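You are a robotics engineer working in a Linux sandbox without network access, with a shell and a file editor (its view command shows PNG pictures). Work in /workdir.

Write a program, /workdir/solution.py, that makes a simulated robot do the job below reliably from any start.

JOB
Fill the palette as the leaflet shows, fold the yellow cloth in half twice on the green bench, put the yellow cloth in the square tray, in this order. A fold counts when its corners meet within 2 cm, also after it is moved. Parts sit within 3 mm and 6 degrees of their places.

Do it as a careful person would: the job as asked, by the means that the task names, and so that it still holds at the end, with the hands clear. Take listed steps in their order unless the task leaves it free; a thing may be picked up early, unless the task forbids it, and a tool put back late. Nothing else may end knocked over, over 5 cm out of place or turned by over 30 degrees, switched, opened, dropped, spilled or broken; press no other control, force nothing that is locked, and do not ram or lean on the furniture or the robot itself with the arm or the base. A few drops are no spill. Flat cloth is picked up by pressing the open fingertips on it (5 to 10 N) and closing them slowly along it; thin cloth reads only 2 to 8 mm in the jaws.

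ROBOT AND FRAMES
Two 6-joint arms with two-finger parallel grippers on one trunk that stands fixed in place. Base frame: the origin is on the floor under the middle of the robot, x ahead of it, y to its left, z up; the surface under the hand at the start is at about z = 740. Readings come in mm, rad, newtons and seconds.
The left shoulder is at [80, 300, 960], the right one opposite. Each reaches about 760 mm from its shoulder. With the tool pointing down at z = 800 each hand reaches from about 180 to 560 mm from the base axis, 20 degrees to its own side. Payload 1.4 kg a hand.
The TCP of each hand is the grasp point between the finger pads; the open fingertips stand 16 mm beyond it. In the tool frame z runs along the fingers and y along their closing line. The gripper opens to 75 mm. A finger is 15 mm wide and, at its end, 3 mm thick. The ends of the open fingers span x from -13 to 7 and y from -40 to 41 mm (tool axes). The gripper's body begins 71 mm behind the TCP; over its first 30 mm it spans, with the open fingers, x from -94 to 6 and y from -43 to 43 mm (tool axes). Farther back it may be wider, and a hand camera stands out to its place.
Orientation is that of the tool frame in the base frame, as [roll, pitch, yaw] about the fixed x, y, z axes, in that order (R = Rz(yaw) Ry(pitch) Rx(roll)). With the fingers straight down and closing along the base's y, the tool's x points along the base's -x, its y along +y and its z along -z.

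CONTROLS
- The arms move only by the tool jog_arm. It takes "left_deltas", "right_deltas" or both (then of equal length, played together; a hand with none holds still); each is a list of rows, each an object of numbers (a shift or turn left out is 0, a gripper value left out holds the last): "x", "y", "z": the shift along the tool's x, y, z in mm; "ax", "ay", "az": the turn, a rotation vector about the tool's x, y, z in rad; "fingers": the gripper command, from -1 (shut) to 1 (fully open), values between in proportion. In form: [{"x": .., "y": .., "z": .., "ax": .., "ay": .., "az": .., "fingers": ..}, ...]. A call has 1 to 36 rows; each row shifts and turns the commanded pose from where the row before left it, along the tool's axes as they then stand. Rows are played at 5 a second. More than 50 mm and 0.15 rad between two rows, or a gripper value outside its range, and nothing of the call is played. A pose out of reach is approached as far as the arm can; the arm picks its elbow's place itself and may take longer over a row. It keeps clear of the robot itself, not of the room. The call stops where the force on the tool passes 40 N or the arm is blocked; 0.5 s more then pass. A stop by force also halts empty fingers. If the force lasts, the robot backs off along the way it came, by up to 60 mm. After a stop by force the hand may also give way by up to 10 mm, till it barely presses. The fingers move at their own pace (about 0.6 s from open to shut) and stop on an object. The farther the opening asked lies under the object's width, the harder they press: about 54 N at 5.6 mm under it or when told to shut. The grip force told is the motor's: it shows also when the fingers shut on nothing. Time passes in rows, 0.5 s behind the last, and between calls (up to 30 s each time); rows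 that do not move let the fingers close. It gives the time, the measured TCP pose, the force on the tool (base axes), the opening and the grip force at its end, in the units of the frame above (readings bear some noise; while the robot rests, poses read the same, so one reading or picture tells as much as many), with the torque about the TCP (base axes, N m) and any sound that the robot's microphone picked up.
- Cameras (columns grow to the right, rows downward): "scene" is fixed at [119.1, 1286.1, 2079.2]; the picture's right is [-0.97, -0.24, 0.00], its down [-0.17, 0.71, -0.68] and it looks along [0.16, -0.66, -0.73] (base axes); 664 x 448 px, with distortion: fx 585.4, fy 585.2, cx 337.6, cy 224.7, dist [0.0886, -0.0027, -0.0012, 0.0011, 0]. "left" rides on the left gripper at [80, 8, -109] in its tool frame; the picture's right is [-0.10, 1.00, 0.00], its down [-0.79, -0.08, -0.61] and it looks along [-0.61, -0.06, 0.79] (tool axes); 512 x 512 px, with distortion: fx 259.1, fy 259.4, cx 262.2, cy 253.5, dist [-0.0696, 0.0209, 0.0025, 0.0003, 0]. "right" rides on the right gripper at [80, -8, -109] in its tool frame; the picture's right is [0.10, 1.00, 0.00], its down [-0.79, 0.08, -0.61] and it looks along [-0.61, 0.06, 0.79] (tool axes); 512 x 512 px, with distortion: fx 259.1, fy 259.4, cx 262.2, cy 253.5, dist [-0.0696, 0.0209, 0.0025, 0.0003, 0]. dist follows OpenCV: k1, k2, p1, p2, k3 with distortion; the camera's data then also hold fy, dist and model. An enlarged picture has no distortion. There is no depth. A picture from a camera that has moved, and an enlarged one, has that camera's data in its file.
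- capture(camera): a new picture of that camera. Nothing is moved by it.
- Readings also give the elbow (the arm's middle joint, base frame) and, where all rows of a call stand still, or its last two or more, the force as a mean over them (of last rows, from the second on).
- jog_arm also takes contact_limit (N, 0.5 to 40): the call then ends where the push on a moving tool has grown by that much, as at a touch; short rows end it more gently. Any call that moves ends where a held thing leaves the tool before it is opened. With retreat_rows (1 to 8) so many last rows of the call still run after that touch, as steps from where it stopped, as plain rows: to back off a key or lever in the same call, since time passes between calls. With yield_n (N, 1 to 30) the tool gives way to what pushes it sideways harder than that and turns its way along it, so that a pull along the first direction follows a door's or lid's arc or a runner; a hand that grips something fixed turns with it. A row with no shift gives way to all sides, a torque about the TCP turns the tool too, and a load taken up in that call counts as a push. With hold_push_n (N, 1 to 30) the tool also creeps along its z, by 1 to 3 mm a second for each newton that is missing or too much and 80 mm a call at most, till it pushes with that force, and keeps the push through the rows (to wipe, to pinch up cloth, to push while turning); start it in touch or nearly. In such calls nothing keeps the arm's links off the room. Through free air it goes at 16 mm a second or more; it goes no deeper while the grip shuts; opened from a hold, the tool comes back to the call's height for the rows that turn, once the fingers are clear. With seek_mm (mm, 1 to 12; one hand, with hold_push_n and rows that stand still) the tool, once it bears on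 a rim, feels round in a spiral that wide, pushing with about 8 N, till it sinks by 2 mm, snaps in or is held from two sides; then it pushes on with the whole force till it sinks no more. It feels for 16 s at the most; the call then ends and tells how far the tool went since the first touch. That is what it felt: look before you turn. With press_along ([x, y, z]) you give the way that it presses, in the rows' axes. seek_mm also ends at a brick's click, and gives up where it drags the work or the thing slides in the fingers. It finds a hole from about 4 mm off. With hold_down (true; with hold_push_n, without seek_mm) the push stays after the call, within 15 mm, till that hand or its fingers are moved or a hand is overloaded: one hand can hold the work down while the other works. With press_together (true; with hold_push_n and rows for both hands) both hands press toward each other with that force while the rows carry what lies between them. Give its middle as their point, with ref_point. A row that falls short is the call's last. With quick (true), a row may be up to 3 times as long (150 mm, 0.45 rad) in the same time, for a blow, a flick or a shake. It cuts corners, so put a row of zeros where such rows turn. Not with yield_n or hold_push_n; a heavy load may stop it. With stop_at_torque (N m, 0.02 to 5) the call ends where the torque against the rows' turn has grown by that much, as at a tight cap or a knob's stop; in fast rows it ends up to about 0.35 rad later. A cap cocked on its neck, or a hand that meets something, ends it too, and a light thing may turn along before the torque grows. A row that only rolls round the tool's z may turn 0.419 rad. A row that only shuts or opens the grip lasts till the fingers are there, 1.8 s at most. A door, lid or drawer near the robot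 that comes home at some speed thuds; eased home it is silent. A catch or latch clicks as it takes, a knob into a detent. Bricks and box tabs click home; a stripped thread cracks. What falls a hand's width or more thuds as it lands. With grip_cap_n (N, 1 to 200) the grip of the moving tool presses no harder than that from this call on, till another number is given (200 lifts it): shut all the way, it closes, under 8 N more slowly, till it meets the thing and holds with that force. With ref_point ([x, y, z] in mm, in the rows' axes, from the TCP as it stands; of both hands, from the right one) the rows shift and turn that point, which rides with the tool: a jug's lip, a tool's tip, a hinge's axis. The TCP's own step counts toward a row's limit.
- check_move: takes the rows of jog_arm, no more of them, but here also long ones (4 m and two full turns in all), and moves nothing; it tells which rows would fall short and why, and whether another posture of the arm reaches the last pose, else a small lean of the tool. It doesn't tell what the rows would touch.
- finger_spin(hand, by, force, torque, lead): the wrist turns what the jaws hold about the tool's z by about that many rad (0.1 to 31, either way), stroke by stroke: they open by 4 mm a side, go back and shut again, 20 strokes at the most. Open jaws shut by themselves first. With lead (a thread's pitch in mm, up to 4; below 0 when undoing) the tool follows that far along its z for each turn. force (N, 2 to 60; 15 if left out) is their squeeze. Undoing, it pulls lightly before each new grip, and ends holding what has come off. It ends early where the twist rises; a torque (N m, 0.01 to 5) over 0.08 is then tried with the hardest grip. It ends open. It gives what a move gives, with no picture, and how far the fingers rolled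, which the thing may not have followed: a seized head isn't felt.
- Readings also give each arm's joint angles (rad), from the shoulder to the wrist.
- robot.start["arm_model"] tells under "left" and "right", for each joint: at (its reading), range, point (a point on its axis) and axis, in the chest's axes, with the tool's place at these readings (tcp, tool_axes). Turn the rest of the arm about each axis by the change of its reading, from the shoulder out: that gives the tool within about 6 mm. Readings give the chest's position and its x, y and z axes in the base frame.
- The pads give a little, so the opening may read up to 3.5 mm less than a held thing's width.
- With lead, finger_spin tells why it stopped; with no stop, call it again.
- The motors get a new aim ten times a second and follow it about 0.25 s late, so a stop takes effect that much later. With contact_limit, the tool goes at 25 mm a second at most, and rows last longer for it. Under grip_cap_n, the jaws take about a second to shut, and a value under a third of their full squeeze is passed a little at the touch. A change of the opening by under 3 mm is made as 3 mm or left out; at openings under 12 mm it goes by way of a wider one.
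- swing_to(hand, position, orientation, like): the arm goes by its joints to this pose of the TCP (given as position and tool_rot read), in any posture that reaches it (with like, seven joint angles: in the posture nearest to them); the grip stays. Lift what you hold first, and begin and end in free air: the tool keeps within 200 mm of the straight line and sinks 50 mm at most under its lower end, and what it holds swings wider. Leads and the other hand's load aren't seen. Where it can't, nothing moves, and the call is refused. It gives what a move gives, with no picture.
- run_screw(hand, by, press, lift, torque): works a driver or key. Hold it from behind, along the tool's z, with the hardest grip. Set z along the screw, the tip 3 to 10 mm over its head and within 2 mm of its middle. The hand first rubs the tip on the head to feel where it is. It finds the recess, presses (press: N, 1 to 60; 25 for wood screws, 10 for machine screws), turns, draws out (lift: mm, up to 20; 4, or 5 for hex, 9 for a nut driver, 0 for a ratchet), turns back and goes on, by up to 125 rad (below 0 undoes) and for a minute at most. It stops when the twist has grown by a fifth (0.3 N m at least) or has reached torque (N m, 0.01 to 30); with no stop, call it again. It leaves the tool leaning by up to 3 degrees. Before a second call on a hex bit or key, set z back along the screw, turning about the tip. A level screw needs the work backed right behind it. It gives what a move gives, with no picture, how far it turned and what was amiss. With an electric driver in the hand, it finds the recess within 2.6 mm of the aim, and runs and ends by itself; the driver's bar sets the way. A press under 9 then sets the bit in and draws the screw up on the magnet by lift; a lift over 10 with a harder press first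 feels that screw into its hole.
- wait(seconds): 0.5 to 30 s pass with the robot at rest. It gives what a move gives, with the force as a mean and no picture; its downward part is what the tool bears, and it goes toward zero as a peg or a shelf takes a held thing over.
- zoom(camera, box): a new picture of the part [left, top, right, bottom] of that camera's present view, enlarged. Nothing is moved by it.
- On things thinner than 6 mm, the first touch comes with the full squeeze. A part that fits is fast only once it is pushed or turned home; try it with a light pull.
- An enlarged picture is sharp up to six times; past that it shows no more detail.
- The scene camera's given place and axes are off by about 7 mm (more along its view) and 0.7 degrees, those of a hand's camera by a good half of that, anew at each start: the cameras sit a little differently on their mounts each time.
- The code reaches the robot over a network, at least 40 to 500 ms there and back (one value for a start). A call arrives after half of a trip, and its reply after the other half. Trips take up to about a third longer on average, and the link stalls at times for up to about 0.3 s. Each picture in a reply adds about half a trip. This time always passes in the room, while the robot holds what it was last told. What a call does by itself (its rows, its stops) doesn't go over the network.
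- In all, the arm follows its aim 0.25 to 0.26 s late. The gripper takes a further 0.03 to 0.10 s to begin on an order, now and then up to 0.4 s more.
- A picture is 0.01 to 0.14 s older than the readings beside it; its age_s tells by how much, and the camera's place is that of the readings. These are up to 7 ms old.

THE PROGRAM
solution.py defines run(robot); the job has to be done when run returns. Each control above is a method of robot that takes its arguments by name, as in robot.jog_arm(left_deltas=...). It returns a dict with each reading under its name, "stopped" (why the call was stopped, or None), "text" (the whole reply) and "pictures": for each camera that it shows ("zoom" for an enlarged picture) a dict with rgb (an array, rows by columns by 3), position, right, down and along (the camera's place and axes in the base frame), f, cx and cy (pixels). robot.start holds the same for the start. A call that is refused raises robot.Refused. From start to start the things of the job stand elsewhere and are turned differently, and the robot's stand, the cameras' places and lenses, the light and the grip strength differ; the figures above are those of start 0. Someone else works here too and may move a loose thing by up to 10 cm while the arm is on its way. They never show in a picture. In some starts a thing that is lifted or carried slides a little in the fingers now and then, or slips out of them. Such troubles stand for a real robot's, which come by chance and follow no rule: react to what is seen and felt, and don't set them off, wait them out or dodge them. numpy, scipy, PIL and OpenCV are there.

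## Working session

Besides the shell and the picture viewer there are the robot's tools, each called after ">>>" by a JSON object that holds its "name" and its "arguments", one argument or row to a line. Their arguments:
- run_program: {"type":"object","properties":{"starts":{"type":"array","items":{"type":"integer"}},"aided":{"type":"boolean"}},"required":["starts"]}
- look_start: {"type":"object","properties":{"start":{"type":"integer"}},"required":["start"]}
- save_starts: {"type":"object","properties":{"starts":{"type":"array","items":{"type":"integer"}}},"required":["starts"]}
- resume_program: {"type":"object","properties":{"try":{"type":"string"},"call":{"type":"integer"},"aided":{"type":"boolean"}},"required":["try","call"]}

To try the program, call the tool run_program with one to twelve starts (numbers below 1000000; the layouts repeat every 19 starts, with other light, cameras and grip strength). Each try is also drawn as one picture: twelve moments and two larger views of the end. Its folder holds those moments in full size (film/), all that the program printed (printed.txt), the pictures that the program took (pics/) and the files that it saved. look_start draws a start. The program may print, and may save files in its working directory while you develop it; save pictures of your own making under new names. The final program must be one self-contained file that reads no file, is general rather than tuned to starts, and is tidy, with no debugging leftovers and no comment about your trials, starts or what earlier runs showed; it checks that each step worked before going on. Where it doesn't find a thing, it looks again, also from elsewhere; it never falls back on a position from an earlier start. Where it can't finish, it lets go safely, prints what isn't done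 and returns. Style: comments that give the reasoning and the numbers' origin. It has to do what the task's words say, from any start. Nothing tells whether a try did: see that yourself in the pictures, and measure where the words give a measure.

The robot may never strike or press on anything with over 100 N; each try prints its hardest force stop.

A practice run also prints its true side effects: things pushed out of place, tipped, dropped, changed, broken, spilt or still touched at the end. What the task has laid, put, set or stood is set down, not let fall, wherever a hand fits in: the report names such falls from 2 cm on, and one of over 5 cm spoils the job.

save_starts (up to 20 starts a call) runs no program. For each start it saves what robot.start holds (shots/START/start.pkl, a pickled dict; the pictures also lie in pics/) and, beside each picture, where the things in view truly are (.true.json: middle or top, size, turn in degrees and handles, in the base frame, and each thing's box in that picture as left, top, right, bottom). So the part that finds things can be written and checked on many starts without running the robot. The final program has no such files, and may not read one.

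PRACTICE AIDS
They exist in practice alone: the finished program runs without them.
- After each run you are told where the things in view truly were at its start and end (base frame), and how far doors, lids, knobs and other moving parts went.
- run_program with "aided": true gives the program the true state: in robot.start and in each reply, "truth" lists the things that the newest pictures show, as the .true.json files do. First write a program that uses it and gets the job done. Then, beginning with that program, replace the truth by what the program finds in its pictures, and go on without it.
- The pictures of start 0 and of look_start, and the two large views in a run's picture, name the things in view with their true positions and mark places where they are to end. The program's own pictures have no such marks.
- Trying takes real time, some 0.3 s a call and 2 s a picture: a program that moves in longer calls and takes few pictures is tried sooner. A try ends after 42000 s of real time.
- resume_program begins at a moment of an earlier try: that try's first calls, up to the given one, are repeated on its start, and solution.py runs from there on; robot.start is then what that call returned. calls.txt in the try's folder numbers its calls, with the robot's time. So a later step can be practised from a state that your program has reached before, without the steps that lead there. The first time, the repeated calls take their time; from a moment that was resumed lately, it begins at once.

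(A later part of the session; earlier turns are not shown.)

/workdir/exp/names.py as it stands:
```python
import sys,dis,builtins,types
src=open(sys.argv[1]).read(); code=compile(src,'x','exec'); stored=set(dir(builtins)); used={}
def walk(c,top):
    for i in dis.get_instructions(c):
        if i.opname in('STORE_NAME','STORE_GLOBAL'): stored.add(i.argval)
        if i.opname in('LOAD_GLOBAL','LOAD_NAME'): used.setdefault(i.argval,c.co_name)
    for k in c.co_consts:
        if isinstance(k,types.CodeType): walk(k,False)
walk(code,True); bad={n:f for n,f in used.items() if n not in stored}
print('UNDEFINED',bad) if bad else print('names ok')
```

```bash
cd /workdir; cat src/70_fold.py
```

```text
# ------------------------------------------------------------------ spreading and folding the cloth

PRESS = 8.0  # N, within the 5 to 10 that flat cloth needs
MIDDLE = 22.0  # from a corner to the middle of a pinch
HIGH = BENCH + SIDE + 5  # where the hands hold a hanging cloth
HANG = [0.8, 0.45]
DROP = 18
PARTINGS = np.array([level(angle) for angle in np.pi / 2 + np.arange(-1.2, 1.21, 0.15)])


def extents(arm, T):
    """How far a hand and its arm's shoulder reach toward the other arm's side, for each of the PARTINGS."""
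    along = arm.side * np.vstack([apply(T, HAND), arm.base]) @ PARTINGS.T
    along[-1] -= 70
    return -along.min(0)


class Folder:
    """Spreads the cloth between palette and tray, folds it twice and lays it in the tray."""

    def __init__(self, rig, palette):
        self.rig, self.palette = rig, palette
        self.bench = self.tray = self.tray_home = self.cloth = None
        self.place = None  # the middle of the spread cloth
        self.tried = []

    # ---- making room

    def make_room(self):
        """Chooses where the cloth is to lie, and slides the tray out of the way."""
        for _ in range(3):
            bench = self.bench = survey(self.rig, self.palette)
            self.tray = find_tray(bench.views)
            self.tray_home = self.tray if self.tray_home is None else self.tray_home
            points = bench.grid.points(BENCH)
            x = max(bench.near + 25, 270) + SIDE / 2
            off_tray = np.abs(apply(inverse(self.tray), points)[..., :2]).max(2) > TRAY_HALF + 25
            things = bench.palette | bench.large | ndimage.binary_opening(bench.wood & off_tray & (bench.to_cloth > 12), iterations=4)
            things |= DEV_PANS(points)
            beside = points[things & (abs(points[..., 0] - x) < SIDE / 2 + 10) & (points[..., 1] > 0) & (points[..., 0] > bench.near + 15)]
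            left, right = beside[:, 1].min(initial=400) - SIDE / 2 - 22, tray_corners(self.tray)[:, 1].max() + SIDE / 2 + 25
            self.place = np.array([x, min(left, np.clip(right, 0, 30)), BENCH])
            note('room', self.place, round(left), round(right), 'tray', self.tray[:3, 3])
            if self.place[1] >= right:
                return
            slide_tray(self.rig, bench, self.tray, np.array([0, self.place[1] - right - 20, 0]))
        raise Disturbed("the tray doesn't make way")

    # ---- taking hold

    def stances_at(self, arm, tips, across):
        """The poses in which the fingers come down beside the palette and the tray."""
        for cost, T in stances(self.bench, arm, tips, across):
            fingers = apply(T, finger_points(45))
            on_palette = within(*apply(inverse(self.palette), fingers).T[:2], np.add(PALETTE_HALF, 3))
            on_wall = abs(np.abs(apply(inverse(self.tray), fingers)[:, :2]).max(1) - TRAY_HALF + 3) < 8
            if not (on_palette | on_wall).any():
                yield cost, T

    def apart(self, lefts, rights):
        """Of stances for the two hands, the cheapest pair that leaves 15 mm between them: (cost, {arm: pose})."""
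        if not lefts or not rights:
            return np.inf, None
        reach = [np.array([extents(arm, T) for _, T in each]) for arm, each in zip(self.rig.arms, (lefts, rights))]
        cost = np.add.outer([c for c, _ in lefts], [c for c, _ in rights])
        cost[(reach[0][:, None] + reach[1][None]).min(2) > -15] = np.inf
        i, j = np.unravel_index(cost.argmin(), cost.shape)
        return cost[i, j], dict(zip(self.rig.arms, (lefts[i][1], rights[j][1])))

    def catch(self, arm, T, corner, layers):
        """Pinches the cloth beside a corner, after a close look at it, till the jaws hold a ridge of so many layers.

        Gives how far the inner finger came down from the cloth's end.
        """
        rig, point = self.rig, corner.point
        inward = T[:3, 1] * np.sign(T[:3, 1] @ corner.inward)
        for attempt in range(4):
            outer, opening, force = DEV_PINCH(layers, corner)
            rig.move(arm, above(arm, BENCH + 35 + max(0, corner.height), T), opening=opening)
            seen = sight_corner(rig, arm, point, corner.inward, 35 if attempt else 28) if corner.height < 7 else None
            note('  sight', arm.name, point, None if seen is None else seen - point, 'true', min(own() - point, key=norm))
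            if seen is not None and self.bench.allows(arm, shifted(T, seen - point), BENCH + 25, 0.03):
                T, point = shifted(T, seen - point), seen
            G = shifted(T, inward * (outer + opening / 2 - MIDDLE))
            G = G if arm.slack(shifted(G, UP * 10)) > 0.01 else T
            before = own()
            pinch(rig, arm, G, opening, force)
            slid, w0 = tips_of(arm.pose) - tips_of(G), arm.width
            rig.play({arm: [above(arm, BENCH + 22, arm.pose)]}, step=10)
            DEV_TRIAL(arm, corner, point, inward, attempt=attempt, layers=layers, outer=outer, open=opening, force=force, slid=slid @ inward, zp=slid[2], w0=w0, lean=np.arccos(-T[2, 2]))
            if arm.width > 1.5 * layers:
                return outer + opening
            rig.fingers([arm], 30, 2)
            rig.move(arm, above(arm, BENCH + 40, arm.pose), step=15)
        raise Disturbed("the jaws don't catch the cloth")

    def take(self, grips, corners, layers=1):
        """Pinches the cloth at poses ({arm: pose}) beside corners ({arm: Corner}); gives the depths of the pinches."""
        wide = {arm: above(arm, BENCH + 110, shifted(T, [0, arm.side * 60, 0])) for arm, T in grips.items()}
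        self.rig.move_both({arm: [above(arm), wide[arm], above(arm, BENCH + 70, T)] for arm, T in grips.items()}, opening=40)
        return {arm: self.catch(arm, grips[arm], corners[arm], layers) for arm in sorted(grips, key=lambda arm: corners[arm].doubt)}

    def let_go(self, arms):
        self.rig.fingers(arms, 30, 3)
        self.rig.move_both({arm: [above(arm, tips_of(arm.pose)[2] + 45, arm.pose)] for arm in arms}, step=20)

    def put_down(self):
        """After a mishap: lowers what the hands still hold onto the middle of the bench, and lets go of it."""
        rig = self.rig
        holding = [arm for arm in rig.arms if arm.opening == 0 and arm.width > 0.3]
        if any(tips_of(arm.pose)[2] > BENCH + 60 for arm in holding):
            half = np.clip(norm(tips_of(rig.left.pose) - tips_of(rig.right.pose)) / 2, 70, 120)
            self.carry((self.place[0] - 60, half, BENCH + 230), (self.place[0] + 100, half, BENCH + 30))
        self.let_go(rig.arms)

    # ---- spreading

    def ways_to(self, arm, corner, turns=(0, 0.4, -0.4, 0.8, -0.8)):
        return [(cost + 0.9 * abs(turn), T) for turn in turns
                for cost, T in self.stances_at(arm, corner.point + corner.inward * MIDDLE, heading(corner.inward) + turn)]

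    def grips_for(self, left, right, ways):
        """The cheapest stances at two corners. Each hand has to face the other's corner, or the edge between them twists."""
        sides = []
        for arm, own, other in ((self.rig.left, left, right), (self.rig.right, right, left)):
            facing = [level(yaw_of(T)) @ unit(other.point - own.point) for _, T in ways[arm, own]]
            sides.append([(cost + np.interp(face, [-0.4, 0.3], [2, 0]), T) for (cost, T), face in zip(ways[arm, own], facing)])
        return self.apart(*sides)

    def best_pair(self, cloth):
        """The two tips that most likely are neighbouring corners: their stances, and the tips; or None."""
        corners = sorted(cloth.corners, key=lambda corner: corner.doubt)[:7]
        ways = {(arm, corner): self.ways_to(arm, corner) for corner in corners for arm in self.rig.arms}
        best = (np.inf, None)
        for left, right in ((a, b) for a in corners for b in corners if norm(a.point - b.point) > 110):
            cost, grips = self.grips_for(left, right, ways)
            line = right.point - left.point
            # Neighbours are at most a side apart, and have most of the cloth on one side of their line.
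            share = np.mean((cloth.points - left.point) @ np.cross(UP, line) > 0)
            cost = 0.6 * cost + 7 * min(share, 1 - share) + 4 * (norm(line) > SIDE + 20) + 0.8 * abs(wrap(heading(line) + np.pi / 2))
            for corner in (left, right):
                cost += np.interp(corner.doubt, [0.5, 2, 8], [0, 1.3, 2.2]) - norm(corner.point - cloth.middle) / 100
                # What has just been held, or wouldn't be caught, is left alone unless it lies well.
                cost += sum(0.8 * (norm(corner.point - point) < 45) for point in self.tried) * np.clip(corner.doubt - 0.5, 0.5, 1)
            if cost < best[0]:
                best = (cost, (grips, dict(zip(self.rig.arms, (left, right)))))
        return best[1]

    def near_pair(self, cloth):
        """Stances at two flat neighbouring corners whose edge faces the robot, and these corners; or None."""
        flat = [corner for corner in cloth.corners if corner.doubt < 1.4 and corner.height < 7]
        for left, right in ((a, b) for a in flat for b in flat if SIDE - 45 < norm(a.point - b.point) < SIDE + 20):
            along = heading(right.point - left.point)
            askew = [wrap(heading(left.inward) - along - np.pi / 4), wrap(heading(right.inward) - along - 3 * np.pi / 4)]
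            if abs(wrap(along + np.pi / 2)) < 0.7 and np.abs(askew).max() < 0.45:
                ways = {(arm, corner): self.ways_to(arm, corner, (0, 0.3, -0.3)) for arm, corner in zip(self.rig.arms, (left, right))}
                cost, grips = self.grips_for(left, right, ways)
                if cost < 3:
                    return grips, dict(zip(self.rig.arms, (left, right)))
        return None

    def held_at(self, x, half, z, yaw=None):
        """Both hands' poses with the cloth's edge between them, their fingers pointing toward each other."""
        poses = {}
        for arm in self.rig.arms:
            tips = np.array([x, self.place[1] + arm.side * half, z])
            leans = np.arange(np.interp(z - BENCH, [20, 250], [0.15, HANG[1]]), 1.4, 0.05)
            options = (on_tips(tips, hand_down(-arm.side * turn, lean)) for lean in leans for turn in ([yaw] if yaw else [HANG[0], 0.8]))
            poses[arm] = next((T for T in options if arm.slack(T) > 0.06 and (arm.side * (apply(T, HAND)[:, 1] - self.place[1])).min() > 18), None)
        if any(T is None for T in poses.values()):
            raise Disturbed("the cloth's place is out of reach")
        return poses

    def carry(self, *stations, step=25):
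        stations = [self.held_at(*station) for station in stations]
        self.rig.move_both({arm: [poses[arm] for poses in stations] for arm in self.rig.arms}, step=step, loaded=True)
        return norm(tips_of(self.rig.left.pose) - tips_of(self.rig.right.pose)) / 2

    def hang(self):
        """Lifts the cloth clear of the bench and draws it taut between the hands; gives half their distance."""
        ends = [tips_of(arm.pose) for arm in self.rig.arms]
        half, x = np.clip(norm(ends[0] - ends[1]) / 2 - 10, 60, 110), self.place[0] - SIDE / 2 + 40
        self.rig.move_both({arm: [above(arm, BENCH + 80, arm.pose)] for arm in self.rig.arms}, step=25)
        reached = self.carry((np.clip(np.mean(ends, axis=0)[0], x, 420), half, BENCH + 190), (x, half, HIGH), step=32)
        # The joints give about 1.5 mm a newton, so a hand that stays 8 mm behind pulls with some 5 N.
        while half - reached < 8 and half < 160:
            half += 12
            reached = self.carry((x, half, HIGH))
            note('   stretch', half, round(reached, 1))
        report('  hang'); scene_at(self.rig, np.array([x, self.place[1], BENCH + 170]), 520)
        return reached

    def lay_out(self, half):
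        """Lays the hanging cloth down away from the robot, so that its free corners come to lie flat on the near side."""
        near, half = self.place[0] - SIDE / 2, min(half, 135)
        end = near + SIDE - 25
        self.carry((near - 25, half + 1, HIGH), (near - 10, half + 1, HIGH - 25), (near + 115, half + 1, HIGH - 150),
                   (end - 35, half, BENCH + 50), (end, half - 2, BENCH + 22))
        self.tried = [tips_of(arm.pose) + [15, arm.side * 15, -22] for arm in self.rig.arms]
        self.let_go(self.rig.arms)

    def lay_folded(self, half, depths):
        """Lays the lower half of the hanging cloth away from the robot, and the upper half back onto it."""
        rig, near = self.rig, self.place[0] - SIDE / 2
        self.carry((near - 25, half + 1, HIGH), (near - 10, half + 1, HIGH - 25), (near + 115, half + 1, HIGH - 150),
                   (near + 195, half + 1, BENCH + 100, 1.5), (near + 155, half, BENCH + 108, 1.8), (near + 105, half, BENCH + 85, 2.1),
                   (near + 65, half - 1, BENCH + 45, 2.3), step=22)
        report('  back')
        targets = {}
        for arm in rig.arms:
            guess = np.array([near, self.place[1] + arm.side * SIDE / 2, BENCH])
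            seen = sight_corner(rig, arm, guess, unit([1, -arm.side, 0]), 55)
            true = min(own(), key=lambda p: norm(p - guess) + 5 * abs(p[2] - BENCH))
            note('  target', arm.name, None if seen is None else seen - guess, 'true', true - guess, 'log', len(LOG) - 1)
            targets[arm] = seen if seen is not None and norm(seen - true) < 12 else at_height(true, BENCH)
        along = heading(targets[rig.left] - targets[rig.right]) - np.pi / 2
        goals = {arm: on_tips(targets[arm] + level(along - arm.side * np.pi / 4) * (depths[arm] - 3) + UP * DROP, hand_down(along - arm.side * 2.3, 0.15)) for arm in rig.arms}
        rig.move_both({arm: [T] for arm, T in goals.items()}, step=12)
        rig.settle(goals, 2, 2)
        report('  over'); note('   tips', [tips_of(arm.pose) for arm in goals], list(depths.values())); [rig.look(arm, targets[arm], 130) for arm in goals]
        self.let_go(rig.arms)
        report('  released'); note('   log', len(LOG)); [rig.look(arm, targets[arm], 130) for arm in goals]

    def nudge(self, arm, point, by, force):
        """Presses the shut fingertips on the top layer and slides it."""
        rig = self.rig
        T = leaning(arm, point, yaw_of(arm.pose))
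        rig.move(arm, shifted(T, UP * 30), shifted(T, UP * 12), step=20, opening=0)
        rig.settle({arm: shifted(T, UP * 12)}, 1.5, 2)
        rig.play({arm: [T]}, step=6)
        down = [float(v) for v in T[:3, :3].T @ -UP]
        rig.send({arm: [{"fingers": -1.0}] * 6}, hold_push_n=force, press_along=down)
        start = tips_of(arm.pose)
        for _ in range(3):
            left = at_height(by - tips_of(arm.pose) + start, 0)
            if norm(left) > 2:
                count = int(norm(left) / 3) + 1
                rig.send({arm: [dict(zip("xyz", map(float, T[:3, :3].T @ left / count)))] * count}, hold_push_n=force, press_along=down)
        moved = tips_of(arm.pose) - start
        arm.aim = arm.read
        rig.move(arm, shifted(arm.pose, UP * 50), step=20)
        return moved

    # ---- folding

    def fold_over(self, corner, target, along, slant, twist, rise):
        """Carries the left corners over onto the right ones."""
        rig, arm = self.rig, self.rig.left
        way = unit(target.point - corner.point)
        side = np.cross(UP, way)
        across = way * np.cos(slant) + side * np.sin(slant)
        turn = twist * wrap(heading(way) - heading(across))
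        options = [(cost, T) for cost, T in self.stances_at(arm, corner.point + across * MIDDLE + side * along, heading(across))
                   if abs(wrap(yaw_of(T) + turn - heading(target.point - arm.base))) < 1.85 and abs(yaw_of(T)) < 1.3]
        if not options:
            raise Disturbed("the hand can't get at the cloth's corners")
        T = min(options, key=lambda each: each[0])[1]
        depth = self.take({arm: T}, {arm: corner}, 2)[arm] - 3
        offset = -way * depth * np.cos(slant) + side * (along + depth * np.sin(slant))
        start, end = at_height(tips_of(arm.pose), BENCH + 12), target.point + offset + UP * 12
        rig.move(arm, *[leaning(arm, start + (end - start) * (1 - np.cos(np.pi * u)) / 2 + UP * rise * norm(end - start) * np.sin(np.pi * u), yaw_of(T) + turn * u / 0.8)
                        for u in np.linspace(0.2, 0.8, 7)], step=22)
        seen = sight_corner(rig, arm, target.point, target.inward, 40)
        true = min(own() - target.point, key=lambda d: norm(d) + 5 * abs(d[2]))
        note('  target', None if seen is None else seen - target.point, 'true', true, 'log', len(LOG) - 1); scene_at(rig, target.point + [70, 70, 0], 400)
        goal = leaning(arm, end + (at_height(true, 0) if seen is None else seen - target.point) + UP * 2, yaw_of(T) + turn)
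        rig.move(arm, goal, step=12)
        rig.settle({arm: goal}, 2, 2)
        report('  over'); note('   tips', tips_of(arm.pose), depth); rig.look(arm, tips_of(arm.pose), 130)
        # The finger behind the corner stays; the other gives way, and the corner unrolls after it.
        out = goal[:3, 1] * np.sign(goal[:3, 1] @ way)
        for opening in (16, 34):
            rig.move(arm, shifted(goal, out * opening / 2), opening=opening)
        report('  opened'); rig.look(arm, tips_of(arm.pose), 130)
        rig.move(arm, shifted(goal, out * 45), above(arm, BENCH + 60, shifted(goal, out * 45)), above(arm, BENCH + 60, goal), step=12)
        report('  released'); rig.look(arm, target.point, 130)

    def put_in_tray(self, corner, depth):
        """Takes all four corners in one pinch, so that they stay together, and lays the cloth along the tray's diagonal."""
        rig, arm = self.rig, self.rig.right
        options = list(self.stances_at(arm, corner.point + corner.inward * MIDDLE, heading(corner.inward)))
        ways = []
        for cost, T in options:
            for out in (unit(each - self.tray[:3, 3]) for each in tray_corners(self.tray)):
                turn = wrap(heading(out) - heading(-corner.inward))
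                end = on_tips(self.tray[:3, 3] + out * (SIDE / np.sqrt(8) - depth) + UP * 20, hand_down(yaw_of(T) + turn))
                if self.bench.allows(arm, end, BENCH, 0.1):
                    ways.append((cost + 0.4 * abs(turn), T, out, end))
        if not ways:
            raise Disturbed("the hand can't bring the cloth to the tray")
        _, T, out, end = min(ways, key=lambda way: way[0])
        rig.move(rig.left, above(rig.left), parked(rig.left))
        self.take({arm: T}, {arm: corner}, 4)
        length = SIDE / np.sqrt(2) - depth
        start, tips = tips_of(arm.pose), tips_of(end)
        path = [leaning(arm, start + corner.inward * 50 + UP * 110, yaw_of(T)), leaning(arm, at_height(start + corner.inward * 90, TRAY_TOP + length + 25), yaw_of(T))]
        path += [leaning(arm, tips - out * back + UP * up, yaw_of(end)) for back, up in
                 ((length - 25, length + 35), (length - 25, length - 15), (length - 100, length - 85), (20, 25), (0, 0))]
        rig.move(arm, *path[:3], step=25)
        report('  hang'); scene_at(rig, tips_of(arm.pose) - UP * 100, 450)
        rig.move(arm, *path[3:], step=15)
        report('  laid'); rig.look(arm, tips_of(arm.pose), 200)
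        self.let_go([arm])
```

```bash
cd /workdir; cat exp/e13.py; cat exp/dev.py; cat exp/cl.py; cat mk.sh
```

```text
ORDER=[0,2,3,9,13,16,17,14,19,21]
def pairs():
    C=own(); best=min(([(0,3),(1,2)],[(0,1),(2,3)]),key=lambda P:sum(norm(C[i]-C[j]) for i,j in P))
    return sorted(best,key=lambda p:-C[p[0]][1])
def main(rig,pal):
    LIMIT[:]=[480,4,2700]; F=Folder(rig,pal); TAG[0]='room'; F.make_room(); L,R=rig.arms; n=ORDER.index(START); v=n%4
    HANG[:]=[[0.8,0.45],[1.25,0.65]][n%2]
    mid=F.bench.grid.points(BENCH)[F.bench.cloth].mean(0); done=False
    for k in range(5):
        TAG[0]=f'spread{k}'; see(F,mid); mid=F.place; c={}
        try:
            near=F.near_pair(F.cloth); g,c=near or F.best_pair(F.cloth); note('PAIR',bool(near),[x.point[:2] for x in c.values()],[round(yaw_of(T)/DEG) for T in g.values()])
            depths=F.take(g,c); held=[norm(own()-tips_of(a.pose)).argmin() for a in rig.arms]; half=F.hang(); note('  half',half,'expected',(SIDE-sum(depths.values())*.707)/2)
            if near and half>100: TAG[0]='fold1'; F.lay_folded(half,depths); done=True; break
            F.lay_out(half)
        except Disturbed as e: note('TROUBLE',e); F.tried+=[x.point for x in c.values()]; F.put_down()
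    print('rounds',k,done)
    if not done: return
    TAG[0]='nudge'
    for a,top in zip(rig.arms,held):
        for k in range(2):
            C=own(); bot=min(set(range(4))-set(held),key=lambda i:norm(C[i]-C[top])); err=at_height(C[bot]-C[top],0)
            if norm(err)>60 or (k and norm(err)<6): break
            f=float(RNG.choice([2,5])); moved=F.nudge(a,at_height(C[top],BENCH)+unit([1,-a.side,0])*25,err,f); D=own()
            note('NUDGE',a.name,f,'err',err[:2],'hand',moved[:2],'top',D[top]-C[top],'bottom',D[bot]-C[bot],'log',len(LOG)); rig.look(a,C[bot],130)
    c=see(F,F.place-[75,0,0]); D=report('FOLD1'); print('fold1',np.round(D[:2]))
    if D[1]>30: return
    f=c.frame(); a,b=[c.corner_near(p,35) or TrueCorner(p,c.middle) for p in (f[3],f[0])]; TAG[0]='fold2'; rig.move(R,parked(R)); q=np.pi/4
    F.fold_over(a,b,*[(0,q,2),(25,0,0),(0,q,1),(55,0,0)][(n//2+n)%4],0.42)
    c=see(F,F.place-[75,75,0]); D=report('FOLD2'); print('fold2',np.round(D[-1]))
    if D[-1]>45: return
    p=c.frame()[0]; TAG[0]='tray'; F.put_in_tray(c.corner_near(p,35) or TrueCorner(p,c.middle),48)
    rig.move(R,above(R)); hover(rig,F.bench,R,F.tray[:3,3],330); rig.look(R,F.tray[:3,3],300); print('tray',np.round(report('TRAY')[-1]))


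# ---- dev helpers
import pickle,time,os,traceback
np.set_printoptions(precision=1,suppress=True,linewidth=200)
LOG=[]; TAG=['']; TRUTH={}; LIMIT=[900,3,3000]; TROUBLES=[0]; T0=time.time()
class Spy:
    def __init__(s,robot): s.r=robot; s.start=robot.start; s.Refused=robot.Refused; s.time=robot.start.get('time',0); s.note(robot.start); s.last=robot.start
    def note(s,r):
        for t in r.get('truth') or []:
            if 'centre' in t: TRUTH[t['name']]=t
        s.time=r.get('time',s.time); s.last=r
        if 'time' in r: s.reading=r
    def __getattr__(s,n):
        f=getattr(s.r,n)
        def g(**k):
            s.calls=s.__dict__.get('calls',0)+1
            if s.time-s.start.get('time',0)>LIMIT[0] or time.time()-T0>LIMIT[2]: raise KeyboardInterrupt('watchdog time')
            if TROUBLES[0]>LIMIT[1]: raise KeyboardInterrupt('watchdog troubles')
            r=f(**k); s.note(r)
            odd=[x for x in r if len(x)>22 and 'joint' not in x and 'times' not in x]
            if odd or r.get('stopped'): note('  call',s.calls,n,r.get('stopped'),[(x,r[x]) for x in odd])
            return r
        return g
_look=Rig.look
def look(self,arm,*a):
    v=_look(self,arm,*a)
    LOG.append(dict(cam=arm.name,tag=TAG[0],pic=dict(rgb=v.rgb,f=v.focal[0],fy=v.focal[1],cx=v.centre[0],cy=v.centre[1],dist=v.dist),read=v.read,width=v.width,errors=arm.errors.copy(),given=arm.given_mount,wb=arm.white_balance,
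        truth={k:dict(t) for k,t in TRUTH.items()},time=self.robot.time,call=self.robot.__dict__.get('calls',0),poses={a.name:a.pose for a in self.arms},widths={a.name:a.width for a in self.arms}))
    v.index=len(LOG)-1
    return v
Rig.look=look
def save(**k): pickle.dump(LOG,open('log.pkl','wb')); pickle.dump(k,open('state.pkl','wb'))
def true_pose(name):
    t=TRUTH[name]; return pose(t['centre'],rot_z(t['yaw']*DEG))
START=int(os.path.basename(os.getcwd()).split('start')[-1].split('_')[0]) if 'start' in os.path.basename(os.getcwd()) else -1
def setup(robot,fresh=False):
    "rig with the calibration cached for this start"
    robot=Spy(robot); f=f'/workdir/cal/{START}.pkl'
    if os.path.exists(f) and not fresh:
        c=pickle.load(open(f,'rb'))
        if 'left' not in robot.start.get('pictures',{}) or 'right' not in robot.start['pictures']:
            robot.start=dict(robot.wait(seconds=.5)); robot.start['pictures']={n:dict(p,rgb=np.zeros((512,512,3),'u1')) for n,p in c['pics'].items()}
        rig=Rig(robot)
        for a in rig.arms: a.given_mount=c[a.name]['given']; a.set_errors(c[a.name]['errors']); a.white_balance=c[a.name]['wb']
        return rig,c['pal']
    rig=Rig(robot); TAG[0]='cal'; pal=calibrate(rig)
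    pics={n:{k:v for k,v in robot.start['pictures'][n].items() if k!='rgb'} for n in ('left','right')}
    c={a.name:dict(given=a.given_mount,errors=a.errors,wb=a.white_balance) for a in rig.arms}|dict(pal=pal,pics=pics)
    pickle.dump(c,open('cal.pkl','wb'))
    try: pickle.dump(c,open(f,'wb'))
    except Exception as e: print('cannot cache',e)
    return rig,pal
def scene(rig,box=None,tag=None):
    p=(rig.robot.capture(camera='scene')['pictures']['scene'] if box is None else rig.robot.zoom(camera='scene',box=box)['pictures']['zoom'])
    LOG.append(dict(cam='scene',tag=tag or TAG[0],pic=p,truth={k:dict(t) for k,t in TRUTH.items()},time=rig.robot.time,call=rig.robot.calls))
def scene_at(rig,p,size=500,tag=None):
    c=rig.robot.start['pictures'].get('scene') or pickle.load(open(f'/workdir/shots/{START}/start.pkl','rb'))['pictures']['scene']
    q=apply(inverse(camera_pose(c)),p); u=q[:2]/q[2]*c['f']+[c['cx'],c['cy']]; h=size/2/q[2]*c['f']
    u=np.clip(u,h,[664-h,448-h]); scene(rig,[int(u[0]-h),int(u[1]-h),int(u[0]+h),int(u[1]+h)],tag)
def own(): return np.array(TRUTH['yellow cloth']['own_corners'])
def run(robot):
    t0=time.time(); rig=None
    try:
        rig,pal=setup(robot); main(rig,pal)
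    except (Exception,KeyboardInterrupt) as e:
        tb=traceback.extract_tb(e.__traceback__); print('EXC',repr(e)[:150],[(f.name,f.lineno) for f in tb][1:])
    finally:
        save(**STATE); print('real',round(time.time()-t0),rig and rig.robot.time)
STATE={}
def note(*a):
    TROUBLES[0]+=str(a[0]).startswith('TROUBLE'); print(*a,file=open('notes.txt','a'))
def pan_errs(pans):
    o=[]
    for p in pans:
        tn=min([k for k in TRUTH if 'paint' in k],key=lambda k:norm(p.middle-TRUTH[k]['centre'])); u=TRUTH[tn]
        o.append(f"{p.hue}/{tn.split()[0]} {p.middle-u['centre']} {np.arccos(p.pose[2,2])/DEG:.0f}/{u['tilt']} {p.shade:.2f}")
    return o
def report(tag):
    C=own(); t=TRUTH['yellow cloth']; D=sorted(norm(C[i]-C[j]) for i in range(4) for j in range(i))
    note(tag,C.astype(int).tolist(),'d',np.round(D).astype(int),t['lies_open'],t['top_z'])
    return D
def DEV_PANS(points):
    return np.any([norm(points[...,:2]-t['centre'][:2])<18 for k,t in TRUTH.items() if 'paint' in k],axis=0)
def see(F,mid):
    F.cloth=c=see_cloth(F.rig,mid); f=c.frame(); report('SEEN')
    note('  area %.2f'%(c.area/SIDE**2),c.whole,norm(f-np.roll(f,1,0)),'call',F.rig.robot.calls,'log',len(LOG),'t',F.rig.robot.time)
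    for k in c.corners: note('    ',k.point[:2],'h %.0f doubt %.1f true %.0f'%(k.height,k.doubt,norm(own()[:,:2]-k.point[:2]).min()))
    return c
import json
RNG=np.random.default_rng(START+1000*int(os.path.basename(os.getcwd())[:3]) if START>=0 else 0)
def DEV_PINCH(layers,corner):
    o,w=[[(-6,42),(8,32),(8,44)],[(-10,46),(8,40)],None,[(-12,62),(8,50)]][layers-1][RNG.integers(3 if layers==1 else 2)]
    return o,w,float(RNG.choice([5,9]))
def DEV_TRIAL(arm,corner,point,inward,**k):
    C=own(); s=np.sign(arm.pose[:3,1]@inward) or 1; H=apply(inverse(arm.pose),C)*[1,s,1]; H=H[np.argsort(norm(H))][:k['layers']]
    k=dict(k,tag=TAG[0],arm=arm.name[0],x=point[0],y=point[1],doubt=corner.doubt,w1=arm.width,log=len(LOG)-1)
    k={a:(round(float(b),1) if not isinstance(b,str) else b) for a,b in k.items()}; k['held']=H.round().astype(int).tolist()
    print(json.dumps(k),file=open('trials.txt','a')); note('  pinch',k['arm'],k['outer'],k['open'],k['force'],'w',k['w0'],k['w1'],k['held'])
class TrueCorner:
    def __init__(s,p,mid): s.point=at_height(p,BENCH); s.inward=unit(at_height(mid-p,0)); s.height=0; s.doubt=0
def true_flat():
    C=own(); S=norm(C-np.roll(C,1,0)); m=C.mean(0)
    if S.min()<275 or TRUTH['yellow cloth']['lies_open']<0.92 or C[:,2].max()>756: return None
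    C=sorted(C,key=lambda c:heading(c-m))
    return [TrueCorner(c,m) for c in C] if abs(heading(C[1]-C[0]))<0.3 else None
#!/bin/sh
# dev build: sources + dev helpers + experiment
cd /workdir; cat src/[1-8]*.py exp/dev.py exp/cl.py "$@" > solution.py; python3 exp/names.py solution.py
```

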